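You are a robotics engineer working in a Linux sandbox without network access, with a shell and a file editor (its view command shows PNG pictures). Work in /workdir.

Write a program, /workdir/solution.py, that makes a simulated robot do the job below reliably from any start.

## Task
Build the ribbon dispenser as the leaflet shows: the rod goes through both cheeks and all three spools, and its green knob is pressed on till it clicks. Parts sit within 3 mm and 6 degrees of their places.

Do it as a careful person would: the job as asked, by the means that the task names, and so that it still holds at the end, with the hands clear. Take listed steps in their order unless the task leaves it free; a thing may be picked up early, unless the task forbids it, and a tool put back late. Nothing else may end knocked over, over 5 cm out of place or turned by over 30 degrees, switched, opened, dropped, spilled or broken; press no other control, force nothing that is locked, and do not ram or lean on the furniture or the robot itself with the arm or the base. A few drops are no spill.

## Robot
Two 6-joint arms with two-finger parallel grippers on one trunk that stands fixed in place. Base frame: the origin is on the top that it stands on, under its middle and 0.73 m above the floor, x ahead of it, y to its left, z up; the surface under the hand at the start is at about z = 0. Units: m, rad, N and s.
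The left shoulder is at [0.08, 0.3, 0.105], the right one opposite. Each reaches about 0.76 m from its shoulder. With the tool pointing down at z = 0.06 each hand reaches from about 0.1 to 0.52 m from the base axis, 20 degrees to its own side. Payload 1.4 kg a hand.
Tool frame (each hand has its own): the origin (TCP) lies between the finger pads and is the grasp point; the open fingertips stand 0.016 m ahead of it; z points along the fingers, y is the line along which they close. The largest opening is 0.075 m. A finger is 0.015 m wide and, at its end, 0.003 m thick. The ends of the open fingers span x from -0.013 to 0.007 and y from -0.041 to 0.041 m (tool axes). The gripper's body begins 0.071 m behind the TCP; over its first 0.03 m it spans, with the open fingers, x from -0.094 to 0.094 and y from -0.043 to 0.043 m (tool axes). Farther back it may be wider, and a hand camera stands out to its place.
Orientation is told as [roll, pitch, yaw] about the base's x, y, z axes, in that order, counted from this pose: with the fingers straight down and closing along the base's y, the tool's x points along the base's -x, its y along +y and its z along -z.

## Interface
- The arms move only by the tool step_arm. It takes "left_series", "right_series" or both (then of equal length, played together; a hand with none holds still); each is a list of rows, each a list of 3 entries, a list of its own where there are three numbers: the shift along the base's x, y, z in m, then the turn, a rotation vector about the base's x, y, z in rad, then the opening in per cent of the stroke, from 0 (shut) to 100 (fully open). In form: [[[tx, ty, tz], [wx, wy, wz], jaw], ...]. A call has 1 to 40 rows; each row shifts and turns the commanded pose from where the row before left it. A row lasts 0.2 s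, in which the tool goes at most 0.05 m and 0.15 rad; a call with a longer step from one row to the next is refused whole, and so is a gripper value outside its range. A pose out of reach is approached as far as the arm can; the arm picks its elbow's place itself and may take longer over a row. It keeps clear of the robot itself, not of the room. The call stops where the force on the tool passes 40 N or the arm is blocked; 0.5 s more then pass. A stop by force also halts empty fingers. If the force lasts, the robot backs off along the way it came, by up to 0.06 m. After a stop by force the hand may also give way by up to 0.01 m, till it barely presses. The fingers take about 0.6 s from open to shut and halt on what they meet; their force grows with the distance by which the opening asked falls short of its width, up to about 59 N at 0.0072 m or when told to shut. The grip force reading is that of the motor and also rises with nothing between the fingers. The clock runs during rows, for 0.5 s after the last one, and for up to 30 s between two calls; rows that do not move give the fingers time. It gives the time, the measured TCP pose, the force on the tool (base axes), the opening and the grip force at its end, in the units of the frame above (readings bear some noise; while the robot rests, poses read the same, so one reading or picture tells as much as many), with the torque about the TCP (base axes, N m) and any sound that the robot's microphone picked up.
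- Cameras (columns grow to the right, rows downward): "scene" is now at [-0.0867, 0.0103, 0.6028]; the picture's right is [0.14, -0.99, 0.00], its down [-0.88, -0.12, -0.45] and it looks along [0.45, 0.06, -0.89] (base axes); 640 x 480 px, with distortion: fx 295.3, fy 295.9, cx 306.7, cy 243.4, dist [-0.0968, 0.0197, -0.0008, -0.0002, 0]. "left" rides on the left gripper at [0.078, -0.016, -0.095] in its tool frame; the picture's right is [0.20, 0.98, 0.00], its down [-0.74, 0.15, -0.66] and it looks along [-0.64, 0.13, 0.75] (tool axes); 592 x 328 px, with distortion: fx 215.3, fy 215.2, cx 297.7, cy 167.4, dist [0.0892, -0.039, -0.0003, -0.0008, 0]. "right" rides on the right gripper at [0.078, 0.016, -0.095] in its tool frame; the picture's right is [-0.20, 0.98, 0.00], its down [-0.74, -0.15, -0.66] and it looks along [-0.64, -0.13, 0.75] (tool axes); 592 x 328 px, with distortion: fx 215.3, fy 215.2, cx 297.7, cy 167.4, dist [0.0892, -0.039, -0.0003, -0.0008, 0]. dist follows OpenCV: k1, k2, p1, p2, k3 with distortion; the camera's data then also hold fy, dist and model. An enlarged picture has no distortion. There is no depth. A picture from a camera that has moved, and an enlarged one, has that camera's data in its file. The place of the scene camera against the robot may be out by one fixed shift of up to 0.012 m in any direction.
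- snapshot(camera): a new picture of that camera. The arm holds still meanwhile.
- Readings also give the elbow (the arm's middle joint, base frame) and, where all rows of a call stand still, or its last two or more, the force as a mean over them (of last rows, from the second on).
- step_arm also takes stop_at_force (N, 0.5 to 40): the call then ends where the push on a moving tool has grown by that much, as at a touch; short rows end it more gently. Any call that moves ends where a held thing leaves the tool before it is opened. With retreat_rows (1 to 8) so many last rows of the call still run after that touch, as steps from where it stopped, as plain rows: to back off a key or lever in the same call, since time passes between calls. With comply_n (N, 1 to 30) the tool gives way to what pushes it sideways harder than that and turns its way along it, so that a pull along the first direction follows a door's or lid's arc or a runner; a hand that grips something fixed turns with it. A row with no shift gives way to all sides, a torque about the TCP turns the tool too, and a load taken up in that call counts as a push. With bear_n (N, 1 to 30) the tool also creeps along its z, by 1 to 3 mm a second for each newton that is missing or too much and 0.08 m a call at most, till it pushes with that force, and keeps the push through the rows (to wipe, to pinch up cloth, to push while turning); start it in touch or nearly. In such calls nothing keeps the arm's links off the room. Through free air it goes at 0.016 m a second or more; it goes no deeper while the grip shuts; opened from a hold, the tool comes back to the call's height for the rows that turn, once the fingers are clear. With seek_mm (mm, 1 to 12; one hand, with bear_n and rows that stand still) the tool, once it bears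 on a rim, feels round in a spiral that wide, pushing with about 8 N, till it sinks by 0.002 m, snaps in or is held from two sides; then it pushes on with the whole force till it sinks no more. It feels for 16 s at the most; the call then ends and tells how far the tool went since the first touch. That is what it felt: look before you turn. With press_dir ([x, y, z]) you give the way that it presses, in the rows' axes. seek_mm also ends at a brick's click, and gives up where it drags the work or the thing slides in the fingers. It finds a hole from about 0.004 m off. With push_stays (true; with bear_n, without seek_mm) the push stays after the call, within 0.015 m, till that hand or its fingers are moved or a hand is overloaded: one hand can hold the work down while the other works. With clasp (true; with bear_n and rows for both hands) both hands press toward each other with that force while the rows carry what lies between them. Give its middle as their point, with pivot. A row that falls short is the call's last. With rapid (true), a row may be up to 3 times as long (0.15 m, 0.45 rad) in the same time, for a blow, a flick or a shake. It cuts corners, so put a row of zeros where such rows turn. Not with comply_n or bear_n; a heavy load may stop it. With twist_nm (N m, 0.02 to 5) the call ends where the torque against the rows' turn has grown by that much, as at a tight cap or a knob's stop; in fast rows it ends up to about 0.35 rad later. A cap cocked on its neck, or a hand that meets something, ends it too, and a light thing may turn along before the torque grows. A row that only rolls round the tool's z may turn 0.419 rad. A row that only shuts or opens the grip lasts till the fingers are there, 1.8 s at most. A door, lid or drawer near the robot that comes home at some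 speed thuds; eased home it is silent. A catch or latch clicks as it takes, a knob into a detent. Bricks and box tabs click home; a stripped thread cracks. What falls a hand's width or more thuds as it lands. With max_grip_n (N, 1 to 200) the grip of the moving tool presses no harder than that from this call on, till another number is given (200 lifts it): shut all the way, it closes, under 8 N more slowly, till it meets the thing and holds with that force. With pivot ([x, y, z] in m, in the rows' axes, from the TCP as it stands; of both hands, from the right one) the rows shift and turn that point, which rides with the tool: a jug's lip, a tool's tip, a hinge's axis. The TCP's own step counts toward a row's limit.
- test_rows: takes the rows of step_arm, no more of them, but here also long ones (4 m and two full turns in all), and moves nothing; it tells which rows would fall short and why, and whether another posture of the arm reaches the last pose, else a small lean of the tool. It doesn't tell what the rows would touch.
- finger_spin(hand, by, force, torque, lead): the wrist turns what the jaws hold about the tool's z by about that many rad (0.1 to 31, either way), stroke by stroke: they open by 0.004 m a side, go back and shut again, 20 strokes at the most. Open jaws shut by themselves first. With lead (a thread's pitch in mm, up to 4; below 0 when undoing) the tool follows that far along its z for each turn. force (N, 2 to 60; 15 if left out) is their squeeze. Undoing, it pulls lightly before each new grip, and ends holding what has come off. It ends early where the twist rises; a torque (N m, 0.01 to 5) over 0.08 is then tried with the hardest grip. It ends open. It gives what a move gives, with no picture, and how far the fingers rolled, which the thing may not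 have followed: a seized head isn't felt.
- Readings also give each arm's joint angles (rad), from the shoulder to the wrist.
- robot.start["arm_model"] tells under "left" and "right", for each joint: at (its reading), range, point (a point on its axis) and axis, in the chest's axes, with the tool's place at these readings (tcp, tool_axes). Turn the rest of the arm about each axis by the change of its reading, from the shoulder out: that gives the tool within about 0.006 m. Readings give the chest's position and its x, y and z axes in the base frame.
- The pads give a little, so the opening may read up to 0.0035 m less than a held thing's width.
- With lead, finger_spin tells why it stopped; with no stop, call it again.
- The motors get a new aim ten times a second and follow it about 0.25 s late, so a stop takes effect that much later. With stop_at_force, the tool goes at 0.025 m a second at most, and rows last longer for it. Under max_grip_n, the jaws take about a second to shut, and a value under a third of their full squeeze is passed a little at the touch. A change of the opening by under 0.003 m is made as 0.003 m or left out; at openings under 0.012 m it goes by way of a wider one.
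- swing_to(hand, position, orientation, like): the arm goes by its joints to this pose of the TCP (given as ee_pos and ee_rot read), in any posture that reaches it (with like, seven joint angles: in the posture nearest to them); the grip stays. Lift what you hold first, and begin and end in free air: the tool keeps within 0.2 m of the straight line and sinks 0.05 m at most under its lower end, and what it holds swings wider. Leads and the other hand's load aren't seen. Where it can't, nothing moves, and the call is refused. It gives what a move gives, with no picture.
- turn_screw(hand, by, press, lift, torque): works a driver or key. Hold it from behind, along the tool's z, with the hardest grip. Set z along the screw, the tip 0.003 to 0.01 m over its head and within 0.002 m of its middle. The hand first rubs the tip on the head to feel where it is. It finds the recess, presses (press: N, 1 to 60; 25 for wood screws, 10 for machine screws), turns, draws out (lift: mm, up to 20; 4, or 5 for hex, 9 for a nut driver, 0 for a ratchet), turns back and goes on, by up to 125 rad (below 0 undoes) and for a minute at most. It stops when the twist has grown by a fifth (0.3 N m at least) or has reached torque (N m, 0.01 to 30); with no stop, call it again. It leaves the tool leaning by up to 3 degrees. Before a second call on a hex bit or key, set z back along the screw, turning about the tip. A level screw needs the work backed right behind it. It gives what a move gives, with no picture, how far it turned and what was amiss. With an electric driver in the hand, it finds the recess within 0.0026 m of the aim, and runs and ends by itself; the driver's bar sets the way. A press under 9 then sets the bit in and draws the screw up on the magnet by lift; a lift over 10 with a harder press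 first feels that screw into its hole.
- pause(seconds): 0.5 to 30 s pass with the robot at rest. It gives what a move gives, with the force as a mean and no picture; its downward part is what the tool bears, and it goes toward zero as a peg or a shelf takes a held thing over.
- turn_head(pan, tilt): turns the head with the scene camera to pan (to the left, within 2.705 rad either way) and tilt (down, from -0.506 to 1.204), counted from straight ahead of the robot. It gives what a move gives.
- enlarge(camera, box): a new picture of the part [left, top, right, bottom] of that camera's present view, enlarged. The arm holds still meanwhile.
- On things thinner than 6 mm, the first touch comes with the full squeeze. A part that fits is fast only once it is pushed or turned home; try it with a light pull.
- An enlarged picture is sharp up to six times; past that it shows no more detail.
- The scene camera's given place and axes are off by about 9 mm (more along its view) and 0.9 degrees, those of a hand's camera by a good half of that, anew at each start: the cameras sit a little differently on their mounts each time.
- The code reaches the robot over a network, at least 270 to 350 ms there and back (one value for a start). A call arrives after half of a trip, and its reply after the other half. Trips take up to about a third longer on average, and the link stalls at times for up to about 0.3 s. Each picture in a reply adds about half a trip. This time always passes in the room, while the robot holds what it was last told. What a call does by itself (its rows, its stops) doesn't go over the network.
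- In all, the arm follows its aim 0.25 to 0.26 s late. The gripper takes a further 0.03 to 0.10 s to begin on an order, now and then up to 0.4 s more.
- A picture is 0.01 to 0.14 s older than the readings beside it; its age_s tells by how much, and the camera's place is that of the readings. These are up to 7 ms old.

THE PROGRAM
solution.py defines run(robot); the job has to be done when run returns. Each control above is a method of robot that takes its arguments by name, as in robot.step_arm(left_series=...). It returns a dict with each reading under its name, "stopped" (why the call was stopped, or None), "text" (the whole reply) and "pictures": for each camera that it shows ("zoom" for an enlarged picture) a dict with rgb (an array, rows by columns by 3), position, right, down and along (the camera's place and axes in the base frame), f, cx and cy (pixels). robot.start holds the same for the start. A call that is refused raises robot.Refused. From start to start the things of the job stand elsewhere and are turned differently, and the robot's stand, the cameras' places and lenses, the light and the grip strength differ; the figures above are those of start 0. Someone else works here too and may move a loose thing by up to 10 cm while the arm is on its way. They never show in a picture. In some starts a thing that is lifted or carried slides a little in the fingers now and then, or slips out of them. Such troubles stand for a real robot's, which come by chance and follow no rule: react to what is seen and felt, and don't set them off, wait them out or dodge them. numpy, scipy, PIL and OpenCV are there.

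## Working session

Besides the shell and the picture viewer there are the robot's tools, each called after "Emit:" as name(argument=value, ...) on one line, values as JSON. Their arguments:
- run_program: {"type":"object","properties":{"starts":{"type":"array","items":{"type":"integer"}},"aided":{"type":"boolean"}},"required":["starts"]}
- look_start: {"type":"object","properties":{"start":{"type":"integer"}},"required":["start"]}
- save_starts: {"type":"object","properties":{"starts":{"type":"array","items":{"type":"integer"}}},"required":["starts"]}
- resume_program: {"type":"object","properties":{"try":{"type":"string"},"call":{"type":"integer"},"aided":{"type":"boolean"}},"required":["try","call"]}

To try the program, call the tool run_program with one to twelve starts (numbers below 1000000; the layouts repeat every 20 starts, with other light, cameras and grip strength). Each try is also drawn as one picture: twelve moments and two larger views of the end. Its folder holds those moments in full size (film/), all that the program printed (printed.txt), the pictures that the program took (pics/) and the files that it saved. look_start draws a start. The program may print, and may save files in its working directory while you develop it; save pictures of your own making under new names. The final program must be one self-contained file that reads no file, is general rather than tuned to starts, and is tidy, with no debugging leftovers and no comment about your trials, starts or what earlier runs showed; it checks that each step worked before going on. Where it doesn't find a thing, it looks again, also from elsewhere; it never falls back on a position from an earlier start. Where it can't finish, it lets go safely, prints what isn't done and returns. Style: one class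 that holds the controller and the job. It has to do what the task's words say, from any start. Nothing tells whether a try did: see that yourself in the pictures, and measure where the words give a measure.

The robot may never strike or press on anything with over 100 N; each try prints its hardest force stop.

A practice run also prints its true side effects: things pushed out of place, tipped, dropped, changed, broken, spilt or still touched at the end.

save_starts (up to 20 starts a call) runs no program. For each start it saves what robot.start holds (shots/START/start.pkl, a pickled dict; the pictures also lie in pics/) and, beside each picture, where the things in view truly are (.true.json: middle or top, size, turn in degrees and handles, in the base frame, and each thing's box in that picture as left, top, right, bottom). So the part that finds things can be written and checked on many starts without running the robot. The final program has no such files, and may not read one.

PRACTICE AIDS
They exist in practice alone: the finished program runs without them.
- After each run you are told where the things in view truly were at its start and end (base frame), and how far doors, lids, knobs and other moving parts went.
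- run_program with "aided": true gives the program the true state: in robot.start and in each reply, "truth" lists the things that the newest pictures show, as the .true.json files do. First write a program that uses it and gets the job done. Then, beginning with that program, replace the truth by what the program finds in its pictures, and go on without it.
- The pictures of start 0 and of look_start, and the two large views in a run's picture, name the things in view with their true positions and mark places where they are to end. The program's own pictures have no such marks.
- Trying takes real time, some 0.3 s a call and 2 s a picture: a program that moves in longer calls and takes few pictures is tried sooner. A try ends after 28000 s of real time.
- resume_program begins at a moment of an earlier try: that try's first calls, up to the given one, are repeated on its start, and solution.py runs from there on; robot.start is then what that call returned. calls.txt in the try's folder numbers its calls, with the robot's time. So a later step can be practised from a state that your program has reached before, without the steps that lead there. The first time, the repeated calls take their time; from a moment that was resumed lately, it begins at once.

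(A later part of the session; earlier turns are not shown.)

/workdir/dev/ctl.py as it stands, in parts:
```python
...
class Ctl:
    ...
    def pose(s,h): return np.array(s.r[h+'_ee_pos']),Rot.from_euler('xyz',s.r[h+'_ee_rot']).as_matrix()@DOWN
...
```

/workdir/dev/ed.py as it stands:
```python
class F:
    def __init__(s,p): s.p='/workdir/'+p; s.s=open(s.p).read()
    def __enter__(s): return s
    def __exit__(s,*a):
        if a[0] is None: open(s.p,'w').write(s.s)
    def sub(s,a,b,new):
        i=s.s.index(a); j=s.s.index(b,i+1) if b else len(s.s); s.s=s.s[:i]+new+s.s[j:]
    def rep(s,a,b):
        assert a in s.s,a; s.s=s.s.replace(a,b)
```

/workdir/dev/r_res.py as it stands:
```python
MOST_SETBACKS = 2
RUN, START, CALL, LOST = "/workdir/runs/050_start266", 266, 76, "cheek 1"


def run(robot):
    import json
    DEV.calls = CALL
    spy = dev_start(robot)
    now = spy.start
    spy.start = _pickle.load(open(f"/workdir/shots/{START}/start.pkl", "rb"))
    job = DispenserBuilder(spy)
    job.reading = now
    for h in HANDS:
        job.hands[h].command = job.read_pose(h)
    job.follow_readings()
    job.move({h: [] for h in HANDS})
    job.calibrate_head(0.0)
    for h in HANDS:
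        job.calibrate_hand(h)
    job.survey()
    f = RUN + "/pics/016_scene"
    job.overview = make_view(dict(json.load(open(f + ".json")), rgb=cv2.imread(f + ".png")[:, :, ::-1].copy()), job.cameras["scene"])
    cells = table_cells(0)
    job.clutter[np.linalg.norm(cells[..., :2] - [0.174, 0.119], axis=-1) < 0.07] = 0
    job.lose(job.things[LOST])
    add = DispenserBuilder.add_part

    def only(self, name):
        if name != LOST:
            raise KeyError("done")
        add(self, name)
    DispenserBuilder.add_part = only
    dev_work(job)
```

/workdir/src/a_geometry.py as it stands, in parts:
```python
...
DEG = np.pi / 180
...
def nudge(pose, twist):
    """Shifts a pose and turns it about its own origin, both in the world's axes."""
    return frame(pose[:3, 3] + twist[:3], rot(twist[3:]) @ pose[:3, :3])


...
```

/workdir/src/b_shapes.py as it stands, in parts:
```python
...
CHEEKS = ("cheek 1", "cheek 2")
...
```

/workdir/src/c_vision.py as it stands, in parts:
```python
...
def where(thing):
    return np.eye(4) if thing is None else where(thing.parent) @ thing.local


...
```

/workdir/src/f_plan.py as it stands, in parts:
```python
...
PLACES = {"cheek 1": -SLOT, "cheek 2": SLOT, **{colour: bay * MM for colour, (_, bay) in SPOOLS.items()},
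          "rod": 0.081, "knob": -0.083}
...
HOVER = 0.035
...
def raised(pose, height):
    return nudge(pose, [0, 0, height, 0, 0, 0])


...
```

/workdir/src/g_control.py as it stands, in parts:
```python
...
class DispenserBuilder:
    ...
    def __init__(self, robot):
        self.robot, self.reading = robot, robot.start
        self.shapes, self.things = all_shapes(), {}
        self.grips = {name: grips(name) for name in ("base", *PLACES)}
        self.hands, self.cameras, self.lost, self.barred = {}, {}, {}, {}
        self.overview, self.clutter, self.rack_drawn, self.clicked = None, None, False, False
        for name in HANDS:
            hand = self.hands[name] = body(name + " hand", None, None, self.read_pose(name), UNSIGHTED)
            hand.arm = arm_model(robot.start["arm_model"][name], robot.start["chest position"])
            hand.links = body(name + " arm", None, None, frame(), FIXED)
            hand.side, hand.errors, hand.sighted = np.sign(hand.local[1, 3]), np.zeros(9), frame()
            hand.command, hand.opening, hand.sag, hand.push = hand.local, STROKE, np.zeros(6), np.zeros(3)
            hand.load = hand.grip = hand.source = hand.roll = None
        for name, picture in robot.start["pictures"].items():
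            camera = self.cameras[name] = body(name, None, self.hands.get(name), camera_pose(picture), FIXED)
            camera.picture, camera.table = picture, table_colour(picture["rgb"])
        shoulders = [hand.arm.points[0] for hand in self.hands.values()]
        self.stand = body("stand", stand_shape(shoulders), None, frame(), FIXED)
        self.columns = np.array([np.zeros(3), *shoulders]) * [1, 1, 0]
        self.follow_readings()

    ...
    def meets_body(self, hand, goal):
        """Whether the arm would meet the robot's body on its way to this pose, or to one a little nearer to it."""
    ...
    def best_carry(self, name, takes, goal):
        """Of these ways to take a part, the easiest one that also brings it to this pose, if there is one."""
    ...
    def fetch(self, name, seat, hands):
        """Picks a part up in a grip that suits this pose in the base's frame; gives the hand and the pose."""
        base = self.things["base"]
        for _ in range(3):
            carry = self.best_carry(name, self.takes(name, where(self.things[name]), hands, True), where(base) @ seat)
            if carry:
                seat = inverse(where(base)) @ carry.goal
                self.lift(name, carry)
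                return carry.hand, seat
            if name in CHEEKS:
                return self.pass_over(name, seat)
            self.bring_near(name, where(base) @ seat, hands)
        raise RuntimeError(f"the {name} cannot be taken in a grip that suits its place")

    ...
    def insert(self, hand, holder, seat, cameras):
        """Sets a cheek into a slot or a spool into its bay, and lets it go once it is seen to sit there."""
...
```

```bash
cd /workdir && grep -v "lock\|sag\|try \|CAM" runs/052_start266/log.txt | awk '/carry/{p=1} p' | cut -c1-230 | head -48; sed -n 65,138p src/g_control.py
```

```text
[112 133] carry cheek 1 left 6.476493847129019 grip 6 0.03
[113 187]   step 20  l [143.3 132.2  74.2] F[-1.9 -1.7  1.5] g75.0/0 
[114 189]   step 6  l [143.9 132.   72.4] F[ 0.1  0.  -0.7] g75.0/0 
[116 189]   fit s115,l116 rack:90,97(-1.2 0.6 -0.5 y-0.1) c2:-,91(-1.0 0.0 0.1 y-0.1) c1:-,85(-0.8 -0.2 0.3 y0.1 t103)
[116 189]    hand left (0.6 8.0 -2.4 | 1.9 1.1 0.3) error (0.6 8.0 -2.4 | 1.9 1.1 0.3) [1.611, -0.55, 2.52, 0.963, 2.374, 1.293] 8.0
[117 194]   step 9  l [142.7 123.9  26.1] F[-0.4  0.4  1.2] g30.1/0 
[118 194]   fit l118 c1:66(-0.5 -0.3 0.5 y0.4 t103)
[118 194]    hand left (-1.3 0.5 -0.2 | 0.1 0.2 -0.0) error (-0.5 8.5 -2.7 | 1.9 1.3 0.2) [1.623, -0.478, 2.686, 0.691, 2.386, 1.286] 3.9
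[119 197]   step 6  l [144.1 124.1  24.6] F[ 0.8  0.8 -0.9] g30.1/0 
[119 197]    grasp cheek 1 (-0.7 0.9 0.3 | 0.2 -0.0 -0.2) 0.0
[120 199]   step 1 {'max_grip_n': 40} l [144.3 124.   24.8] F[0.  0.6 0.1] g7.8/34 
[121 201]   step 5  l [144.  125.4  43.5] F[ 0.1 -0.5 -0.6] g7.8/34 
[122 208]   step 28  l [215.1  77.6 108.4] F[ 0.2 -0.6  1.6] g7.8/34 
[123 213]   step 20  r [ 270.2 -192.9  113.8] F[ 0.5  0.2 -0.1] g75.0/0 
[124 215]   step 6  l [216.4  77.9 101.5] F[ 0.  -0.6 -1.2] g7.8/34 
[127 215]   fit s125,l126,r127 base:97,95,89(-0.5 0.3 -0.5 y0.5) c1:74,87,83(-0.4 0.4 -0.3 y0.3 t1)
[127 215]    hand left (-0.8 -0.1 -3.5 | -0.6 -1.4 -0.5) error (1.2 7.0 -6.9 | 1.4 -0.0 0.1) [1.597, -0.058, 2.44, 0.749, 2.545, -1.557] 8.0
[127 215]    hand right (-2.7 -2.1 0.5 | -0.7 0.6 -2.1) error (-2.7 -2.1 0.5 | -0.7 0.6 -2.1) [0.344, -0.173, 2.016, 1.246, 1.138, -1.443] 8.0
[128 219]   step 3  l [214.1  80.1  96.3] F[-1.  -0.5  0.7] g7.8/34 
[129 223]   step 18  l [219.8  85.8  77.8] F[-1.  -1.1  1.7] g7.8/34  STOP the arm can: row 12 (row 12: the arm would meet the robot's body; short by 0.004 m and 0.017 rad)
[129 223] TROUBLE RuntimeError('the left hand did not get to its place') 
[129 223] CHECKPOINT trouble
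[130 224]   step 1  r [ 270.1 -193.4  113.2] F[1.6 0.7 1.3] g75.0/0 
[131 225]   step 1  r [ 270.  -193.2  113.2] F[ 1.  -1.1  0.8] g75.0/0 
[132 226]   step 4  r [ 273.4 -211.9  151.9] F[-2.   0.7 -1.1] g75.0/0 
[133 231]   step 20  r [ 213.6 -410.4  128.6] F[-0.4  1.5 -0.2] g75.0/0 
[134 232]   step 1  l [220.   86.   77.7] F[-0.2  0.8  1.1] g7.8/34 
[135 239]   step 29  l [146.1 125.9  65.5] F[-1.3 -0.4  0.4] g7.8/34 
[136 241]   step 7  l [145.7 125.2  52.8] F[-0.1 -0.8  0.3] g7.8/34 
[137 243]   step 5  l [145.1 123.7  39.8] F[-0.2 -0.9  0.9] g7.8/34 
[138 244]   step 2  l [145.1 122.9  36.8] F[-0.1  0.6  1.1] g7.8/34 
[139 245]   step 2  l [145.2 123.1  33.7] F[-0.2 -0.5  1.3] g7.8/34 
[140 247]   step 2  l [145.1 123.   30.5] F[0.8 0.3 0.9] g7.8/34 
[141 248]   step 2  l [145.1 123.   27.8] F[-0.7 -0.6  1.1] g7.8/34 
[142 249]   step 2  l [145.2 122.6  26.3] F[-0.6  0.7  1.5] g7.8/34 
[143 250]   step 2  l [146.  121.4  25.8] F[0.  0.1 3.1] g7.8/33 
[144 252]   step 2  l [146.2 121.2  26. ] F[-1.3 -2.4  0.5] g7.8/34 
[145 253]   step 1  l [146.2 121.3  25.7] F[ 0.2 -0.5  0.3] g15.8/0 
[146 255]   step 4  l [147.3 125.3  68.7] F[-1.1 -0.4 -2.4] g15.8/0 
[147 256]   step 1  l [147.3 124.8  68.9] F[-1.3 -1.1  1.3] g15.8/0 
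[148 257]   step 1  l [147.1 124.5  69.2] F[-0.4 -1.3  1.3] g23.8/0 
[149 259]   step 4  l [147.6 128.2 111.9] F[ 0.  -1.  -0.7] g23.8/0 
[150 263]   step 19  l [213.7 412.  135.9] F[-0.3 -0.7 -0.7] g23.8/0 
[151 263] BLIND   fit s151 base:3(73.0 47.5 -0.5 y-1.4)
[152 263]   fit s152 rod rest:81(-0.4 -0.1 -0.1 y0.4) rod:78(0.3 -0.4 -0.3) knob:86(-0.8 0.3 0.2)
[153 263]   fit s153 rack:96(-1.1 0.6 -0.5 y-0.2) c2:84(-1.2 -0.2 -0.0 y0.1)
[154 263]   fit s154 c1:87(-1.3 0.7 0.9 y0.4 t103)
[155 263]   fit s155 spool rest:95 red:95(-1.8 -0.2 -0.2) yellow:76(-1.6 0.5 -0.2) blue:75(-1.7 -0.3 -0.2)
    def aims(self, hand, poses):
        """The commands at which the tool truly comes to rest in these poses, pushing with the hand's set force."""
        gripper, read = self.hands[hand], poses
        for _ in range(3):
            angles, margin = solve_arm(gripper.arm, read)
            angles[margin < -0.3] = self.angles(hand)
            read = [nudge(pose, -self.error_effect(hand, row) @ gripper.errors) for pose, row in zip(poses, angles)]
        free, jacobian, _ = forward(gripper.arm, angles)
        angles = np.clip(angles + gripper.push @ jacobian[:, :3] / STIFFNESS, *(gripper.arm.limits + [0.04, -0.04]).T)
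        strained = forward(gripper.arm, angles)[0]
        return [nudge(pose, twist_to(a, b) - gripper.sag) for pose, a, b in zip(read, free, strained)]

    def commands(self, hand, path, pace, shake):
        """Commands that lead through these poses at pace metres a row; a fading shake frees the joints' friction."""
        poses = [self.hands[hand].command]
        for goal in self.aims(hand, path) if path else []:
            last, twist = poses[-1], twist_to(poses[-1], goal)
            count = 1 + int(max(np.linalg.norm(twist[:3]) / pace, np.linalg.norm(twist[3:]) / min(0.14, 12 * pace)))
            poses += [nudge(last, twist * (k + 1) / count) for k in range(count)]
        if shake:
            poses += poses[-1:] * 5
            quiver = self.error_effect(hand, self.angles(hand))[:, :6] @ [1, 1, -1, 1, 1, 1] * shake
            sizes = [(-1) ** k * min(k, 1, (len(poses) - 1 - k) / 5) for k in range(len(poses))]
            poses = [nudge(pose, size * quiver) for pose, size in zip(poses, sizes)]
        return poses

    def rows(self, hand, poses):
        steps = [twist_to(*pair).tolist() for pair in zip(poses, poses[1:] or poses)]
        return [[step[:3], step[3:], float(100 * self.hands[hand].opening / STROKE)] for step in steps]

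    def move(self, paths, pace=0.03, shake=0.0, **options):
        """Leads one hand or both along their paths; tells whether they went all the way."""
        series = {}
        for name, path in paths.items():
            poses = self.commands(name, path, pace, shake)
            series[name + "_series"], self.hands[name].command = self.rows(name, poses), poses[-1]
        length = max(map(len, series.values()))
        for rows in series.values():
            rows += [[[0, 0, 0], [0, 0, 0], rows[-1][2]]] * (length - len(rows))
        for first in range(0, length, 40):
            portion = {key: rows[first:first + 40] for key, rows in series.items()}
            self.reading = self.robot.step_arm(**portion, **options)
            short = self.reading["stopped"] or "out of reach" in self.reading["text"]
            if short:
                for name in paths:
                    self.hands[name].command = self.read_pose(name)
                break
        self.follow_readings()
        return not short

    def route(self, hand, goal, height=0.115):
        """Up, over by the joints at a safe height, and down to the goal."""
        arm, start = self.hands[hand].arm, self.hands[hand].local
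        ends = []
        for pose in (start, goal):
            lifts = np.linspace(max(height - pose[2, 3], 0), 0, 8)
            angles, margin = solve_arm(arm, [raised(pose, lift) for lift in lifts])
            ends.append(angles[np.argmax(np.minimum(margin, 0.03))])
        way = forward(arm, np.linspace(*ends, 2 + int(np.abs(ends[1] - ends[0]).max() / 0.13)))[0]
        lowest = np.array([apply(pose, self.bulk(hand, STROKE))[:, 2].min() for pose in way])
        floor = np.minimum(np.linspace(way[0, 2, 3], way[-1, 2, 3], len(way)), height) - 0.02
        return [*map(raised, way, np.maximum(floor - lowest, 0)), goal]

    def meets_body(self, hand, goal):
        """Whether the arm would meet the robot's body on its way to this pose, or to one a little nearer to it."""
        key = hand, goal.round(4).tobytes()
        if key not in self.barred:
            inward = unit(min(self.columns - goal[:3, 3] * [1, 1, 0], key=np.linalg.norm))
            *way, above, goal = self.route(hand, nudge(goal, np.r_[6 * MM * inward, 0, 0, 0]))
            way = [*way[::2], above, raised(goal, HOVER), goal]
            rows = self.rows(hand, [self.hands[hand].command, *self.aims(hand, way)])
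            self.barred[key] = "would meet" in self.robot.test_rows(**{hand + "_series": rows})["text"]
        return self.barred[key]
```

```bash
cd /workdir && sed -n '/def easiest/,/def holds/p;/def best_pass/,/def fetch/p;/def add_part/,/def misfits/p' src/g_control.py; grep -n "meets_body" src/g_control.py; grep "STOP" runs/040_start166/log.txt | cut -c1-220 | head -3; grep -h "would meet" runs/04[0-8]_*/log.txt | grep -c STOP;  grep "STOP.*would meet" runs/04[0-8]_*/log.txt | cut -c1-100
```

```text
    def easiest(self, hand, name, poses, grip, opening, room=MM / 2):
        """Of these poses of a part, the one at which the hand best manages this grip: its cost and its index."""
        arm, tools = self.hands[hand].arm, np.array(poses) @ grip.pose
        lean = np.arcsin(np.abs(tools[:, 2, 1]).clip(0, 1)) / DEG
        tilt = np.arctan2(-tools[:, 2, 0], -tools[:, 2, 2]) / DEG
        upright = np.flatnonzero((lean < (25 if len(poses) > 2 else 45)) & (np.abs(tilt) < 62))
        if not len(upright):
            return np.inf, None
        angles, margin = solve_arm(arm, [backed(tool, lift) for tool in tools[upright] for lift in (0, HOVER)])
        margin = margin.reshape(-1, 2).min(1)
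        points = np.array([apply(tool, self.bulk(hand, opening)) for tool in tools[upright]])
        in_clutter = (on_map(self.clutter, points) - points[..., 2]).max(1)
        cost = np.abs(tilt[upright] - grip.tilt) / 40 + lean[upright] / 15 + 2 * ramp(margin, 0.35, 0.05) ** 2 + \
            0.5 * ramp(angles[::2, 2], 2.2, 2.6) + 3 * ramp(in_clutter, 0, 0.02)
        for k in np.argsort(cost):
            if margin[k] > 0.06 and clearance(points[k], self.apart_from(name)) > room:
                return cost[k], upright[k]
        return np.inf, None

    def bulk(self, hand, opening):
        if (hand, opening) not in self.shapes:
            self.shapes[hand, opening] = hand_points(opening, self.cameras[hand].local)
        return self.shapes[hand, opening]

    def takes(self, name, start, hands, final):
        """The ways to take a part from this pose; where room is short, the fingers open less and may brush things."""
        starts, ways = equivalents(name, start), []
        for hand in hands:
            for grip in [grip for grip in self.grips[name] if grip.final or not final]:
                for spare, room, extra in ((22, 0.5, 0), (8, -2, 2.5)):
                    opening = min(grip.width + spare * MM, STROKE)
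                    cost, first = self.easiest(hand, name, starts, grip, opening, room * MM)
                    if cost < np.inf:
                        shut = apply(starts[first] @ grip.pose, self.bulk(hand, grip.width))
                        cost += extra + grip.cost + 1.5 * ramp(clearance(shut, self.apart_from(name)), 2 * MM, -MM)
                        ways.append(SimpleNamespace(cost=cost, hand=hand, grip=grip, opening=opening,
                                                    start=starts[first], turn=inverse(start) @ starts[first]))
                        break
        return ways

    def best_carry(self, name, takes, goal):
        """Of these ways to take a part, the easiest one that also brings it to this pose, if there is one."""
        goals, carries = equivalents(name, goal), []
        for take in takes:
            cost, last = self.easiest(take.hand, name, goals, take.grip, take.grip.width + 0.005, -MM / 2)
            if cost < np.inf:
                carries.append(SimpleNamespace(**{**vars(take), "cost": take.cost + 2 * cost, "goal": goals[last]}))
        for carry in sorted(carries, key=lambda carry: carry.cost):
            if not any(self.meets_body(carry.hand, pose @ carry.grip.pose) for pose in (carry.start, carry.goal)):
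                return carry
        return None

    def holds(self, hand):
    def best_pass(self, name, goal):
        """The easiest way to lift a part with one hand and pass it to the other in a grip that suits its goal."""
        passes = []
        for hand, giver in self.hands.items():
            taker, tools = self.hands[other_hand(hand)], meetings(giver.side)
            margins = solve_arm(giver.arm, tools)[1]
            tools, margins = tools[margins > 0.2], margins[margins > 0.2]
            onwards = [SimpleNamespace(**{**vars(onward), "turn": turn}) for turn in equivalents(name, frame())
                       for onward in self.takes(name, goal, [other_hand(hand)], True)]
            for take in self.takes(name, where(self.things[name]), [hand], False):
                shape = hand_shape(take.grip.width + 0.008, self.cameras[hand].local)
                fingers = body(hand, shape, None, frame(Z), None)
                for onward in onwards:
                    between = inverse(take.grip.pose) @ onward.turn @ onward.grip.pose
                    room = clearance(apply(frame(Z) @ between, self.bulk(onward.hand, onward.opening)), [fingers])
                    if room > 3 * MM:
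                        margin = np.minimum(margins, solve_arm(taker.arm, tools @ between)[1])
                        facing = np.minimum(-tools[:, 1, 2] * giver.side, (tools @ between)[:, 1, 2] * giver.side)
                        cost = 4 * ramp(margin, 0.6, 0) ** 2 + 100 * (margin < 0.15) - 3 * facing
                        cost += 2 * ramp(room, 0.015, 0) + take.cost + 2 * onward.cost
                        passes.append((cost.min(), take, onward, tools[cost.argmin()]))
        for _, take, onward, meeting in sorted(passes, key=lambda way: way[0]):
            if not self.meets_body(take.hand, take.start @ take.grip.pose):
                return take, onward, meeting
        raise RuntimeError(f"the {name} is out of reach")

    def look_across(self, giver, taker):
        """Fits a part in the giving hand, and the taking hand to both, by the cameras of the two hands."""
        part, hand, scene = self.hands[giver].load, self.hands[taker], self.scene()
        views = [self.view(camera, corners(part), 0.03) for camera in (giver, taker)]
        self.lock_part(views[:1], part)
        if share_seen(part) < 0.35:
            raise RuntimeError(f"the {part.name} is not seen in the hand")
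        lock_on(views[1:], [part, self.hands[giver]], scene, hand, [hand.slack / 2, hand.slack] * 3)
        refine(views, [part, *self.hands.values()], scene, (4, 3, 2.5), [part, hand])
        note(fit_report(views, [part, *self.hands.values()], scene))
        self.learn_errors(taker)

    def pass_over(self, name, seat):
        """Lifts a fallen part and takes it over with the other hand; gives that hand and the pose for its seat."""
        base = self.things["base"]
        take, onward, meeting = self.best_pass(name, where(base) @ seat)
        taker, seat = self.hands[onward.hand], inverse(where(base)) @ onward.start

        def aim(short):
            return backed(where(self.things[name]) @ onward.turn @ onward.grip.pose, short)

        note("PASS", take.hand, [g is onward.grip for g in self.grips[name]].index(True), meeting[:3, 2])
        self.lift(name, take)
        self.go(take.hand, self.route(take.hand, meeting, 0.14))
        self.settle(take.hand, meeting)
        checkpoint(self, "held out")
        taker.opening = onward.grip.width + 0.026
        self.go(onward.hand, self.route(onward.hand, aim(0.09)))
        for short in (0.06, 0.035):
            self.settle(onward.hand, aim(short))
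            self.look_across(take.hand, onward.hand)
        self.go(onward.hand, [aim(0.035), aim(0)], 0.005, shake=0.009)
        self.grasp(name, onward)
        taker.source = base, seat
        self.release(take.hand)
        self.go(onward.hand, [backed(taker.local, 0.05)], 0.01)
        self.park(take.hand)
        return onward.hand, seat

    def fetch(self, name, seat, hands):
    def add_part(self, name):
        self.draw_rack_out()
        self.place_base()
        checkpoint(self, name)
        if name == "rod":
            self.thread_rod()
        elif name == "knob":
            self.press_knob()
        else:
            hand, seat = self.fetch(name, frame((PLACES[name], 0, AXIS)), HANDS)
            self.insert(hand, self.things["base"], seat, CAMERAS)

    def misfits(self):
128:    def meets_body(self, hand, goal):
465:            if not any(self.meets_body(carry.hand, pose @ carry.grip.pose) for pose in (carry.start, carry.goal)):
633:            if not self.meets_body(carry.hand, carry.start @ carry.grip.pose):
740:            if not self.meets_body(take.hand, take.start @ take.grip.pose):
[70 127]   step 8  l [245.6 160.  128.4] F[-1.5 -0.1 -0.7] g0.0/4 STOP injected drop
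[136 256]   step 9  l [217.3 112.7 147.3] F[-0.9 -0.5  0.8] g0.0/10 STOP injected drop
5
runs/040_start160/log.txt:[169 419]   step 9  r [50.9 63.4 75.1] F[-0.2 -0.5  1.7] g61.9/0  STOP  th
runs/042_start183/log.txt:[395 662]   step 19  l [305.2  24.2 142.6] F[-1.4  1.2 -0.7] g22.6/52  STO
runs/042_start183/log.txt:[397 664]   step 11  l [305.1  24.2 142.6] F[-0.7  1.3 -0.7] g22.6/52  STO
runs/042_start183/log.txt:[544 882]   step 20  l [299.9  15.5 139. ] F[-0.5  0.4 -0.4] g22.9/52  STO
runs/042_start183/log.txt:[546 885]   step 12  l [299.8  15.5 139. ] F[-0.7  0.9 -0.6] g22.9/52  STO
```

```bash
cd /workdir && python3 - <<'E'
import sys; sys.path.insert(0,'dev')
from ed import F
with F('src/g_control.py') as f:
    f.rep('''    def meets_body(self, hand, goal):
        """Whether the arm would meet the robot's body on its way to this pose, or to one a little nearer to it."""
        key = hand, goal.round(4).tobytes()''','''    def meets_body(self, hand, goal, sway=0.0):
        """Whether the arm would meet the robot's body on its way to about this pose, or when it tilts there by sway."""
        key = hand, sway, goal.round(4).tobytes()''')
    f.rep('''            way = [*way[::2], above, raised(goal, HOVER), goal]
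''','''            way = [*way[::2], above, raised(goal, HOVER), goal]
            way += [nudge(goal, np.r_[0, 0, 0, sway * axis]) for axis in (X, Y, -X, -Y) if sway]
''')
    f.rep('def best_carry(self, name, takes, goal):','def best_carry(self, name, takes, goal, sway=0.0):')
    f.rep('''            if not any(self.meets_body(carry.hand, pose @ carry.grip.pose) for pose in (carry.start, carry.goal)):
                return carry''','''            first, last = carry.start @ carry.grip.pose, carry.goal @ carry.grip.pose
            if not self.meets_body(carry.hand, first) and not self.meets_body(carry.hand, last, sway):
                return carry''')
    f.rep('''        """Picks a part up in a grip that suits this pose in the base's frame; gives the hand and the pose."""
        base = self.things["base"]
        for _ in range(3):
            carry = self.best_carry(name, self.takes(name, where(self.things[name]), hands, True), where(base) @ seat)
            if carry:''','''        """Picks a part up in a grip that suits this pose in the base's frame; gives the hand and the pose.

        Where no grip suits both ends, or two tries at a fallen part have failed, the grip is changed on the way."""
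        base, part = self.things["base"], self.things[name]
        self.tries[name] += part.parent is None
        regrip = part.parent is None and self.tries[name] % 3 == 0
        for _ in range(3):
            takes, regrip = [] if regrip else self.takes(name, where(part), hands, True), False
            carry = self.best_carry(name, takes, where(base) @ seat, 10 * DEG * (name in CHEEKS))
            if carry:''')
    f.rep('''        self.hands, self.cameras, self.lost, self.barred = {}, {}, {}, {}
''','''        self.hands, self.cameras, self.lost, self.barred, self.tries = {}, {}, {}, {}, dict.fromkeys(PLACES, 0)
''')
E
sed -i 's/^MOST_SETBACKS = 2/MOST_SETBACKS = 4/' dev/r_res.py; python3 dev/build.py dev/r_res.py
```

```text
2396 lines
```

Emit:
resume_program(try="050_start266", call=76, aided=true)

```text
start 266: the program ran to its end; ended at 289 s after 86 calls; force stops 0; side effects: none; picture: runs/053_start266/film.png
truly, at the start (base frame, m): dispenser base middle [0.266, 0.013, 0.018], turned 106.0 degrees; red ribbon spool middle [0.411, 0.036, 0.036], turned 93.0 degrees; yellow ribbon spool middle [0.405, 0.151, 0.036], turned 93.0 degrees; blue ribbon spool middle [0.408, 0.096, 0.036], turned 93.0 degrees; dispenser cheek middle [0.211, 0.186, 0.037], turned 4.0 degrees; dispenser cheek middle [0.263, 0.19, 0.037], turned 4.0 degrees; dispenser rod middle [0.426, -0.195, 0.023], turned -52.0 degrees; end knob middle [0.345, -0.163, 0.022], turned 131.0 degrees; letter l type block middle [0.337, 0.364, 0.012], turned -73.0 degrees; rod rest middle [0.404, -0.207, 0.012], turned -56.0 degrees; lock wedge middle [0.248, 0.357, 0.011], turned -75.0 degrees; letter a type block middle [0.312, 0.432, 0.012], turned -69.0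 degrees; slotted rack middle [0.237, 0.188, 0.008], turned -86.0 degrees; spool rest middle [0.408, 0.092, 0.009], turned -87.0 degrees; letter u type block middle [0.353, 0.536, 0.012], turned -155.0 degrees; dispenser leaflet middle [0.601, -0.056, 0.133], turned -87.0 degrees
truly, at the end (base frame, m): dispenser base middle [0.222, 0.018, 0.018], turned -91.0 degrees; red ribbon spool middle [0.411, 0.036, 0.036], turned 93.0 degrees; yellow ribbon spool middle [0.405, 0.151, 0.036], turned 93.0 degrees; blue ribbon spool middle [0.408, 0.096, 0.036], turned 93.0 degrees; dispenser cheek middle [0.212, 0.187, 0.037], turned 3.0 degrees; dispenser cheek middle [0.223, 0.084, 0.04], turned 89.0 degrees; dispenser rod middle [0.426, -0.195, 0.023], turned -52.0 degrees; end knob middle [0.345, -0.163, 0.022], turned 131.0 degrees; letter t type block middle [0.232, 0.426, 0.012], turned -94.0 degrees; lock wedge middle [0.248, 0.357, 0.011], turned -75.0 degrees; letter a type block middle [0.312, 0.432, 0.012], turned -69.0 degrees; letter l type block middle [0.337, 0.364, 0.012], turned -73.0 degrees; letter u type block middle [0.353, 0.536, 0.012], turned -155.0 degrees; slotted rack middle [0.238, 0.188, 0.008], turned -87.0 degrees; letter h type block middle [0.35, 0.626, 0.012], turned -91.0 degrees; rod rest middle [0.404, -0.207, 0.012], turned -56.0 degrees
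CRASH KeyError('done')
```

```bash
cd /workdir && grep "carry\|PASS\|STOP\|TROUBLE\|SEAT\|grasp\|test" $(ls -d runs/*_start266 | tail -1)/log.txt | cut -c1-200 | head -40
```

```text
[110 133]   test left hand would fall short: row 12, 13 (row 12: the arm would meet the robot's body; short by 0.021 m and 0.0 rad; no clear posture reaches the last pose from here)
[112 133]   test left hand would fall short: row 13, 16 (row 13: the arm would meet the robot's body; short by 0.0 m and 0.105 rad; no clear posture reaches the last pose from here; it does with the t
[113 133] PASS right 2 [-0.26  0.72 -0.64]
[113 133] carry cheek 1 right 0.23650702936499976 grip 11 0.03
[122 204]    grasp cheek 1 (1.0 3.9 0.6 | 1.0 -0.4 -0.3) -4.544562347742732
[153 273] SEAT cheek 1 (-0.5 -0.2 0.1 | 0.0 -0.6 0.2)
[162 285] TROUBLE CRASH KeyError('done') Traceback (most recent call last):
```

```bash
cd /workdir && cat dev/r_drop.py; sed 's/^\( *\)dev_work(job)/\1job.tries = dict.fromkeys(PLACES, 2)\n\1dev_work(job)/' dev/r_drop.py > dev/r_drop2.py; diff dev/r_drop.py dev/r_drop2.py; python3 dev/build.py dev/r_drop2.py; rm -rf bak/src_run054; cp -r src bak/src_run054
```

```text
MOST_SETBACKS = 8


def run(robot):
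    job = DispenserBuilder(dev_start(robot))
    k = int(robot.start["pictures"]["scene"]["f"] * 10) + int(robot.start["pictures"]["left"]["cx"] * 10)
    names = [["cheek 1", "cheek 2", "red", "cheek 1", "cheek 2", "yellow", "blue"][k % 7], ["rod", "knob"][k // 7 % 2]]
    note("DROPS", names)
    drop_once(job, names)
    dev_work(job)
9a10
>     job.tries = dict.fromkeys(PLACES, 2)
2374 lines
```

Emit:
run_program(starts=[240,245,247,248,254,257], aided=true)

```text
start 240: the program ran to its end; ended at 896 s after 524 calls; force stops 0; side effects: none; picture: runs/054_start240/film.png
truly, at the start (base frame, m): dispenser base middle [0.227, -0.079, 0.018], turned 2.0 degrees; red ribbon spool middle [0.356, 0.065, 0.036], turned 90.0 degrees; yellow ribbon spool middle [0.357, 0.181, 0.036], turned 90.0 degrees; blue ribbon spool middle [0.357, 0.125, 0.036], turned 90.0 degrees; dispenser cheek middle [0.073, 0.086, 0.037], turned 31.0 degrees; dispenser cheek middle [0.117, 0.113, 0.037], turned 31.0 degrees; dispenser rod middle [0.279, -0.241, 0.023], turned -53.0 degrees; end knob middle [0.198, -0.208, 0.022], turned 130.0 degrees; letter l type block middle [0.27, 0.269, 0.012], turned -75.0 degrees; letter a type block middle [0.247, 0.338, 0.012], turned -71.0 degrees; dispenser leaflet middle [0.531, -0.163, 0.133], turned -88.0 degrees; rod rest middle [0.257, -0.253, 0.012], turned -56.0 degrees; letter u type block middle [0.292, 0.44, 0.012], turned -157.0 degrees; spool rest middle [0.357, 0.121, 0.009], turned -90.0 degrees; lock wedge middle [0.18, 0.265, 0.011], turned -77.0 degrees; letter t type block middle [0.167, 0.334, 0.012], turned -96.0 degrees
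truly, at the end (base frame, m): dispenser base middle [0.219, 0.024, 0.018], turned -90.0 degrees; red ribbon spool middle [0.219, 0.058, 0.048], turned 180.0 degrees; yellow ribbon spool middle [0.219, 0.018, 0.048], turned 0.0 degrees; blue ribbon spool middle [0.219, -0.016, 0.048], turned -150.0 degrees; dispenser cheek middle [0.218, -0.042, 0.04], turned -90.0 degrees; dispenser cheek middle [0.219, 0.09, 0.04], turned 90.0 degrees; dispenser rod middle [0.219, 0.018, 0.048], turned 0.0 degrees; end knob middle [0.219, 0.106, 0.048], turned 0.0 degrees; letter a type block middle [0.247, 0.338, 0.012], turned -71.0 degrees; letter t type block middle [0.167, 0.334, 0.012], turned -96.0 degrees; letter u type block middle [0.292, 0.44, 0.012], turned -157.0 degrees; lock wedge middle [0.18, 0.265, 0.011], turned -77.0 degrees; letter l type block middle [0.27, 0.269, 0.012], turned -75.0 degrees; letter h type block middle [0.293, 0.53, 0.012], turned -93.0 degrees; rod rest middle [0.258, -0.252, 0.012], turned -57.0 degrees; type leaflet middle [0.506, 0.559, 0.133], turned -87.0 degrees
Setback: the cheek 1 has left the hand.
Setback: the cheek 1 is out of reach.
Setback: the rod has left the hand.
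The dispenser is built.

start 245: the program ran to its end; ended at 1000 s after 625 calls; force stops 0; side effects: none; picture: runs/054_start245/film.png
truly, at the start (base frame, m): dispenser base middle [0.238, -0.103, 0.018], turned 35.0 degrees; red ribbon spool middle [0.425, 0.031, 0.036], turned 102.0 degrees; yellow ribbon spool middle [0.401, 0.145, 0.036], turned 102.0 degrees; blue ribbon spool middle [0.412, 0.09, 0.036], turned 102.0 degrees; dispenser cheek middle [0.158, 0.177, 0.037], turned -19.0 degrees; dispenser cheek middle [0.207, 0.161, 0.037], turned -19.0 degrees; dispenser rod middle [0.333, -0.335, 0.023], turned -76.0 degrees; end knob middle [0.271, -0.272, 0.022], turned 107.0 degrees; letter l type block middle [0.365, 0.283, 0.012], turned -77.0 degrees; letter a type block middle [0.343, 0.353, 0.012], turned -73.0 degrees; rod rest middle [0.308, -0.337, 0.012], turned -79.0 degrees; lock wedge middle [0.275, 0.281, 0.011], turned -79.0 degrees; letter t type block middle [0.264, 0.351, 0.012], turned -98.0 degrees; letter u type block middle [0.391, 0.454, 0.012], turned -159.0 degrees; spool rest middle [0.413, 0.086, 0.009], turned -78.0 degrees; letter h type block middle [0.395, 0.544, 0.012], turned -95.0 degrees
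truly, at the end (base frame, m): dispenser base middle [0.218, 0.008, 0.018], turned -90.0 degrees; red ribbon spool middle [0.218, 0.042, 0.048], turned -180.0 degrees; yellow ribbon spool middle [0.218, 0.002, 0.048], turned -180.0 degrees; blue ribbon spool middle [0.218, -0.032, 0.048], turned 0.0 degrees; dispenser cheek middle [0.218, 0.074, 0.04], turned 90.0 degrees; dispenser cheek middle [0.218, -0.058, 0.04], turned 90.0 degrees; dispenser rod middle [0.218, 0.002, 0.048], turned 180.0 degrees; end knob middle [0.219, 0.09, 0.048], turned 0.0 degrees; letter t type block middle [0.264, 0.351, 0.012], turned -98.0 degrees; rod rest middle [0.308, -0.337, 0.012], turned -80.0 degrees; lock wedge middle [0.275, 0.281, 0.011], turned -79.0 degrees; letter a type block middle [0.343, 0.353, 0.012], turned -73.0 degrees; letter u type block middle [0.391, 0.454, 0.012], turned -159.0 degrees; letter l type block middle [0.365, 0.283, 0.012], turned -77.0 degrees; letter h type block middle [0.395, 0.544, 0.012], turned -95.0 degrees; slotted rack middle [0.18, 0.17, 0.008], turned -107.0 degrees
Setback: the blue has left the hand.
Setback: the knob has left the hand.
The dispenser is built.

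start 247: the program ran to its end; ended at 834 s after 500 calls; force stops 0; side effects: none; picture: runs/054_start247/film.png
truly, at the start (base frame, m): dispenser base middle [0.212, -0.048, 0.018], turned -112.0 degrees; red ribbon spool middle [0.334, -0.041, 0.036], turned 81.0 degrees; yellow ribbon spool middle [0.351, 0.074, 0.036], turned 81.0 degrees; blue ribbon spool middle [0.343, 0.018, 0.036], turned 81.0 degrees; dispenser cheek middle [0.122, 0.134, 0.037], turned -15.0 degrees; dispenser cheek middle [0.172, 0.12, 0.037], turned -15.0 degrees; dispenser rod middle [0.23, -0.34, 0.023], turned -105.0 degrees; end knob middle [0.207, -0.255, 0.022], turned 78.0 degrees; letter a type block middle [0.299, 0.311, 0.012], turned -79.0 degrees; letter l type block middle [0.312, 0.24, 0.012], turned -83.0 degrees; rod rest middle [0.207, -0.329, 0.012], turned -109.0 degrees; letter u type block middle [0.358, 0.406, 0.012], turned -165.0 degrees; letter t type block middle [0.219, 0.319, 0.012], turned -104.0 degrees; lock wedge middle [0.223, 0.248, 0.011], turned -85.0 degrees; letter h type block middle [0.372, 0.495, 0.012], turned -101.0 degrees; type leaflet middle [0.586, 0.495, 0.133], turned -95.0 degrees
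truly, at the end (base frame, m): dispenser base middle [0.239, 0.022, 0.018], turned -95.0 degrees; red ribbon spool middle [0.242, 0.055, 0.048], turned 175.0 degrees; yellow ribbon spool middle [0.239, 0.016, 0.048], turned 175.0 degrees; blue ribbon spool middle [0.235, -0.018, 0.048], turned 175.0 degrees; dispenser cheek middle [0.245, 0.088, 0.04], turned 85.0 degrees; dispenser cheek middle [0.233, -0.044, 0.04], turned 85.0 degrees; dispenser rod middle [0.239, 0.017, 0.048], turned -5.0 degrees; end knob middle [0.247, 0.104, 0.048], turned 173.0 degrees; letter t type block middle [0.219, 0.319, 0.012], turned -104.0 degrees; rod rest middle [0.207, -0.329, 0.012], turned -109.0 degrees; letter a type block middle [0.299, 0.311, 0.012], turned -79.0 degrees; letter u type block middle [0.358, 0.406, 0.012], turned -165.0 degrees; lock wedge middle [0.223, 0.248, 0.011], turned -85.0 degrees; letter h type block middle [0.372, 0.495, 0.012], turned -101.0 degrees; letter l type block middle [0.312, 0.24, 0.012], turned -83.0 degrees; slotted rack middle [0.147, 0.128, 0.008], turned -106.0 degrees
Setback: the cheek 1 has left the hand.
Setback: the rod has left the hand.
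The dispenser is built.

start 248: the program ran to its end; ended at 949 s after 587 calls; force stops 0; side effects: none; picture: runs/054_start248/film.png
truly, at the start (base frame, m): dispenser base middle [0.192, -0.125, 0.018], turned -30.0 degrees; red ribbon spool middle [0.342, 0.111, 0.036], turned 98.0 degrees; yellow ribbon spool middle [0.325, 0.226, 0.036], turned 98.0 degrees; blue ribbon spool middle [0.333, 0.17, 0.036], turned 98.0 degrees; dispenser cheek middle [0.121, 0.074, 0.037], turned 23.0 degrees; dispenser cheek middle [0.169, 0.094, 0.037], turned 23.0 degrees; dispenser rod middle [0.4, -0.203, 0.023], turned -74.0 degrees; end knob middle [0.337, -0.143, 0.022], turned 109.0 degrees; letter l type block middle [0.289, 0.281, 0.012], turned -73.0 degrees; rod rest middle [0.375, -0.206, 0.012], turned -78.0 degrees; letter a type block middle [0.262, 0.349, 0.012], turned -69.0 degrees; spool rest middle [0.334, 0.166, 0.009], turned -82.0 degrees; letter u type block middle [0.302, 0.453, 0.012], turned -155.0 degrees; lock wedge middle [0.199, 0.272, 0.011], turned -75.0 degrees; letter t type block middle [0.182, 0.341, 0.012], turned -94.0 degrees; letter h type block middle [0.299, 0.543, 0.012], turned -91.0 degrees
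truly, at the end (base frame, m): dispenser base middle [0.257, 0.014, 0.018], turned -90.0 degrees; red ribbon spool middle [0.257, 0.048, 0.048], turned -132.0 degrees; yellow ribbon spool middle [0.257, 0.008, 0.048], turned 0.0 degrees; blue ribbon spool middle [0.257, -0.026, 0.048], turned 180.0 degrees; dispenser cheek middle [0.257, -0.052, 0.04], turned -90.0 degrees; dispenser cheek middle [0.258, 0.08, 0.04], turned 90.0 degrees; dispenser rod middle [0.257, 0.008, 0.048], turned -1.0 degrees; end knob middle [0.258, 0.096, 0.048], turned 180.0 degrees; letter t type block middle [0.182, 0.341, 0.012], turned -94.0 degrees; letter a type block middle [0.262, 0.349, 0.012], turned -69.0 degrees; letter u type block middle [0.302, 0.453, 0.012], turned -155.0 degrees; lock wedge middle [0.199, 0.272, 0.011], turned -75.0 degrees; letter l type block middle [0.289, 0.281, 0.012], turned -73.0 degrees; letter h type block middle [0.299, 0.543, 0.012], turned -91.0 degrees; rod rest middle [0.376, -0.206, 0.012], turned -77.0 degrees; spool rest middle [0.334, 0.167, 0.009], turned -82.0 degrees
Setback: the blue has left the hand.
Setback: the knob has left the hand.
The dispenser is built.

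start 254: the program ran to its end; ended at 1222 s after 680 calls; force stops 0; side effects: none; picture: runs/054_start254/film.png
truly, at the start (base frame, m): dispenser base middle [0.133, -0.03, 0.018], turned 105.0 degrees; red ribbon spool middle [0.331, 0.109, 0.036], turned 82.0 degrees; yellow ribbon spool middle [0.346, 0.224, 0.036], turned 82.0 degrees; blue ribbon spool middle [0.339, 0.169, 0.036], turned 82.0 degrees; dispenser cheek middle [0.133, 0.202, 0.037], turned -29.0 degrees; dispenser cheek middle [0.179, 0.177, 0.037], turned -29.0 degrees; dispenser rod middle [0.284, -0.299, 0.023], turned -73.0 degrees; end knob middle [0.219, -0.239, 0.022], turned 110.0 degrees; letter l type block middle [0.295, 0.326, 0.012], turned -75.0 degrees; spool rest middle [0.338, 0.165, 0.009], turned -98.0 degrees; rod rest middle [0.259, -0.302, 0.012], turned -76.0 degrees; letter a type block middle [0.271, 0.395, 0.012], turned -71.0 degrees; lock wedge middle [0.205, 0.321, 0.011], turned -77.0 degrees; letter u type block middle [0.316, 0.497, 0.012], turned -157.0 degrees; dispenser leaflet middle [0.546, -0.081, 0.133], turned -91.0 degrees; slotted rack middle [0.156, 0.189, 0.008], turned -119.0 degrees
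truly, at the end (base frame, m): dispenser base middle [0.223, 0.009, 0.018], turned -90.0 degrees; red ribbon spool middle [0.223, 0.042, 0.048], turned -122.0 degrees; yellow ribbon spool middle [0.223, 0.003, 0.048], turned 0.0 degrees; blue ribbon spool middle [0.223, -0.031, 0.048], turned 0.0 degrees; dispenser cheek middle [0.223, 0.074, 0.04], turned 90.0 degrees; dispenser cheek middle [0.223, -0.058, 0.04], turned -90.0 degrees; dispenser rod middle [0.223, 0.003, 0.048], turned 0.0 degrees; end knob middle [0.223, 0.091, 0.048], turned 180.0 degrees; letter t type block middle [0.191, 0.39, 0.012], turned -96.0 degrees; letter a type block middle [0.271, 0.395, 0.012], turned -71.0 degrees; lock wedge middle [0.205, 0.321, 0.011], turned -77.0 degrees; letter l type block middle [0.295, 0.326, 0.012], turned -75.0 degrees; rod rest middle [0.259, -0.302, 0.012], turned -76.0 degrees; letter u type block middle [0.316, 0.497, 0.012], turned -157.0 degrees; letter h type block middle [0.316, 0.587, 0.012], turned -93.0 degrees; slotted rack middle [0.173, 0.17, 0.008], turned -118.0 degrees
Setback: the cheek 2 has left the hand.
Setback: the fingers missed the cheek 2.
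Setback: the fingers missed the cheek 2.
Setback: the cheek 2 has left the hand.
Setback: the rod has left the hand.
The dispenser is built.

start 257: the program ran to its end; ended at 1005 s after 598 calls; force stops 0; side effects: none; picture: runs/054_start257/film.png
truly, at the start (base frame, m): dispenser base middle [0.194, -0.047, 0.018], turned 149.0 degrees; red ribbon spool middle [0.41, 0.089, 0.036], turned 84.0 degrees; yellow ribbon spool middle [0.423, 0.204, 0.036], turned 84.0 degrees; blue ribbon spool middle [0.417, 0.149, 0.036], turned 84.0 degrees; dispenser cheek middle [0.172, 0.18, 0.037], turned 23.0 degrees; dispenser cheek middle [0.22, 0.2, 0.037], turned 23.0 degrees; dispenser rod middle [0.324, -0.315, 0.023], turned -77.0 degrees; end knob middle [0.264, -0.251, 0.022], turned 106.0 degrees; letter l type block middle [0.386, 0.299, 0.012], turned -82.0 degrees; letter a type block middle [0.371, 0.371, 0.012], turned -78.0 degrees; lock wedge middle [0.297, 0.305, 0.011], turned -84.0 degrees; rod rest middle [0.299, -0.316, 0.012], turned -81.0 degrees; letter t type block middle [0.291, 0.376, 0.012], turned -103.0 degrees; spool rest middle [0.416, 0.145, 0.009], turned -96.0 degrees; letter u type block middle [0.427, 0.467, 0.012], turned -164.0 degrees; dispenser leaflet middle [0.585, -0.135, 0.133], turned -98.0 degrees
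truly, at the end (base frame, m): dispenser base middle [0.222, 0.021, 0.018], turned -90.0 degrees; red ribbon spool middle [0.222, 0.055, 0.048], turned 180.0 degrees; yellow ribbon spool middle [0.222, 0.015, 0.048], turned 180.0 degrees; blue ribbon spool middle [0.222, -0.019, 0.048], turned -99.0 degrees; dispenser cheek middle [0.222, -0.045, 0.04], turned 90.0 degrees; dispenser cheek middle [0.222, 0.087, 0.04], turned -90.0 degrees; dispenser rod middle [0.222, 0.015, 0.048], turned 180.0 degrees; end knob middle [0.222, 0.103, 0.048], turned 0.0 degrees; letter t type block middle [0.291, 0.376, 0.012], turned -103.0 degrees; lock wedge middle [0.297, 0.305, 0.011], turned -84.0 degrees; rod rest middle [0.3, -0.316, 0.012], turned -81.0 degrees; letter a type block middle [0.371, 0.371, 0.012], turned -78.0 degrees; letter l type block middle [0.386, 0.299, 0.012], turned -82.0 degrees; slotted rack middle [0.204, 0.209, 0.008], turned -64.0 degrees; letter u type block middle [0.427, 0.467, 0.012], turned -164.0 degrees; letter h type block middle [0.438, 0.557, 0.012], turned -100.0 degrees
Setback: the cheek 1 has left the hand.
Setback: the fingers missed the cheek 1.
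Setback: the knob has left the hand.
The dispenser is built.
```

```bash
cd /workdir && for d in runs/054_*; do echo == $d; grep "DROP\|PASS\|station\|TROUBLE\|carry cheek" $d/log.txt | cut -c1-90; done
```

```text
== runs/054_start240
[0 0] DROPS ['cheek 1', 'rod']
[38 54] carry cheek 1 left 0.08757792407733345 grip 2 0.03
[47 79] DROP cheek 1 1
[48 83] TROUBLE RuntimeError('the cheek 1 has left the hand') 
[70 97] TROUBLE RuntimeError('the cheek 1 is out of reach') 
[85 129] carry cheek 1 left 1.5720287895117584 grip 2 0.03
[118 198] carry cheek 2 right 0.775884437384826 grip 3 0.03
[267 453] station rod right None [ 330.  -220.    12.4] [ 0.17 -0.98  0.05] [3.85 3.92 4.8
[276 490] DROP rod 3
[277 494] TROUBLE RuntimeError('the rod has left the hand') 
[316 508] station rod right None [ 330.  -190.    12.4] [ 0.17 -0.98  0.05] [4.44 5.28 6.2
== runs/054_start245
[0 0] DROPS ['blue', 'knob']
[38 53] carry cheek 1 left 0.40712099840471877 grip 2 0.03
[71 123] carry cheek 2 left 1.1550311530994164 grip 3 0.03
[176 338] DROP blue 9
[177 344] TROUBLE RuntimeError('the blue has left the hand') 
[220 358] station blue left spool rest [411.29  90.31  36.  ] [ 0.21 -0.98  0.  ] [2.27 3.
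[302 497] station rod right None [ 330.  -190.    12.4] [ 0.17 -0.98  0.05] [4.44 5.12 5.1
[473 761] DROP knob 3
[474 764] TROUBLE RuntimeError('the knob has left the hand') 
[531 780] station knob right None [330.  50.  12.] [-0.17 -0.98  0.  ] [6.72 7.06 7.21 7.2
== runs/054_start247
[0 0] DROPS ['cheek 1', 'rod']
[38 54] carry cheek 1 left 0.220634037356217 grip 2 0.03
[47 78] DROP cheek 1 2
[48 83] TROUBLE RuntimeError('the cheek 1 has left the hand') 
[71 97] carry cheek 1 left 0.6320415324012136 grip 2 0.03
[104 172] carry cheek 2 left 0.9418640350330414 grip 3 0.03
[254 418] station rod right None [ 330.  -250.    12.4] [-0.26 -0.96  0.05] [4.45 4.45 4.4
[263 453] DROP rod 5
[264 457] TROUBLE RuntimeError('the rod has left the hand') 
[298 471] station rod right None [ 330.  -250.    12.4] [ 0.17 -0.98  0.05] [4.36 4.42 4.5
== runs/054_start248
[0 0] DROPS ['blue', 'knob']
[38 55] carry cheek 1 left 0.1332945515257963 grip 2 0.03
[71 120] carry cheek 2 right 0.7938496889702098 grip 3 0.03
[175 326] DROP blue 6
[176 331] TROUBLE RuntimeError('the blue has left the hand') 
[230 345] station blue right None [ 270.   -130.      9.04] [ 0.  0. -1.] [ 8.02  8.14  8.
[440 726] DROP knob 4
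[441 729] TROUBLE RuntimeError('the knob has left the hand') 
[493 744] station knob left rack [120.99  74.32  26.2 ] [ 0.39 -0.92  0.  ] [2.11 2.2  3.1
== runs/054_start254
[0 0] DROPS ['cheek 2', 'rod']
[77 130] carry cheek 1 left 0.47829054575560165 grip 2 0.03
[110 201] carry cheek 2 left 1.1467576829307884 grip 3 0.03
[119 226] DROP cheek 2 8
[120 232] TROUBLE RuntimeError('the cheek 2 has left the hand') 
[143 245] PASS left 2 [-0.26 -0.72 -0.64]
[143 245] carry cheek 2 left 2.2625846230573963 grip 29 0.075
[166 323] TROUBLE RuntimeError('the fingers missed the cheek 2') 
[190 360] PASS left 2 [-0.26 -0.72 -0.64]
[190 360] carry cheek 2 left 2.225150053973265 grip 24 0.075
[213 422] TROUBLE RuntimeError('the fingers missed the cheek 2') 
[234 455] PASS left 2 [-0.26 -0.72 -0.64]
[234 455] carry cheek 2 left 3.332068602627786 grip 29 0.075
[247 492] TROUBLE RuntimeError('the cheek 2 has left the hand') 
[270 506] PASS left 4 [ 0.13 -0.75 -0.64]
[270 506] carry cheek 2 left 1.7816641192049487 grip 47 0.075
[437 817] station rod right None [ 330.  -220.    12.4] [ 0.17 -0.98  0.05] [4.05 4.35 4.4
[446 852] DROP rod 3
[447 855] TROUBLE RuntimeError('the rod has left the hand') 
[474 869] station rod right None [ 330.  -220.    12.4] [ 0.17 -0.98  0.05] [4.39 4.47 4.4
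== runs/054_start257
[0 0] DROPS ['cheek 1', 'knob']
[38 53] carry cheek 1 left 0.13050460696051372 grip 2 0.03
[47 77] DROP cheek 1 11
[48 83] TROUBLE RuntimeError('the cheek 1 has left the hand') 
[71 96] PASS left 7 [ 0.09 -0.49 -0.87]
[71 96] carry cheek 1 left 6.118208335417464 grip 30 0.07300000000000001
[79 135] TROUBLE RuntimeError('the fingers missed the cheek 1') 
[103 151] PASS left 1 [-0.26 -0.72 -0.64]
[103 151] carry cheek 1 left 1.6484505557170874 grip 24 0.075
[153 281] carry cheek 2 left 1.3353709615169076 grip 2 0.03
[303 535] station rod right None [ 330.  -160.    12.4] [ 0.17 -0.98  0.05] [4.02 4.08 4.1
[461 793] DROP knob 18
[462 799] TROUBLE RuntimeError('the knob has left the hand') 
[514 814] station knob left None [330. 110.  12.] [ 0.77 -0.64  0.  ] [3.5  3.89 3.92 4.48
```

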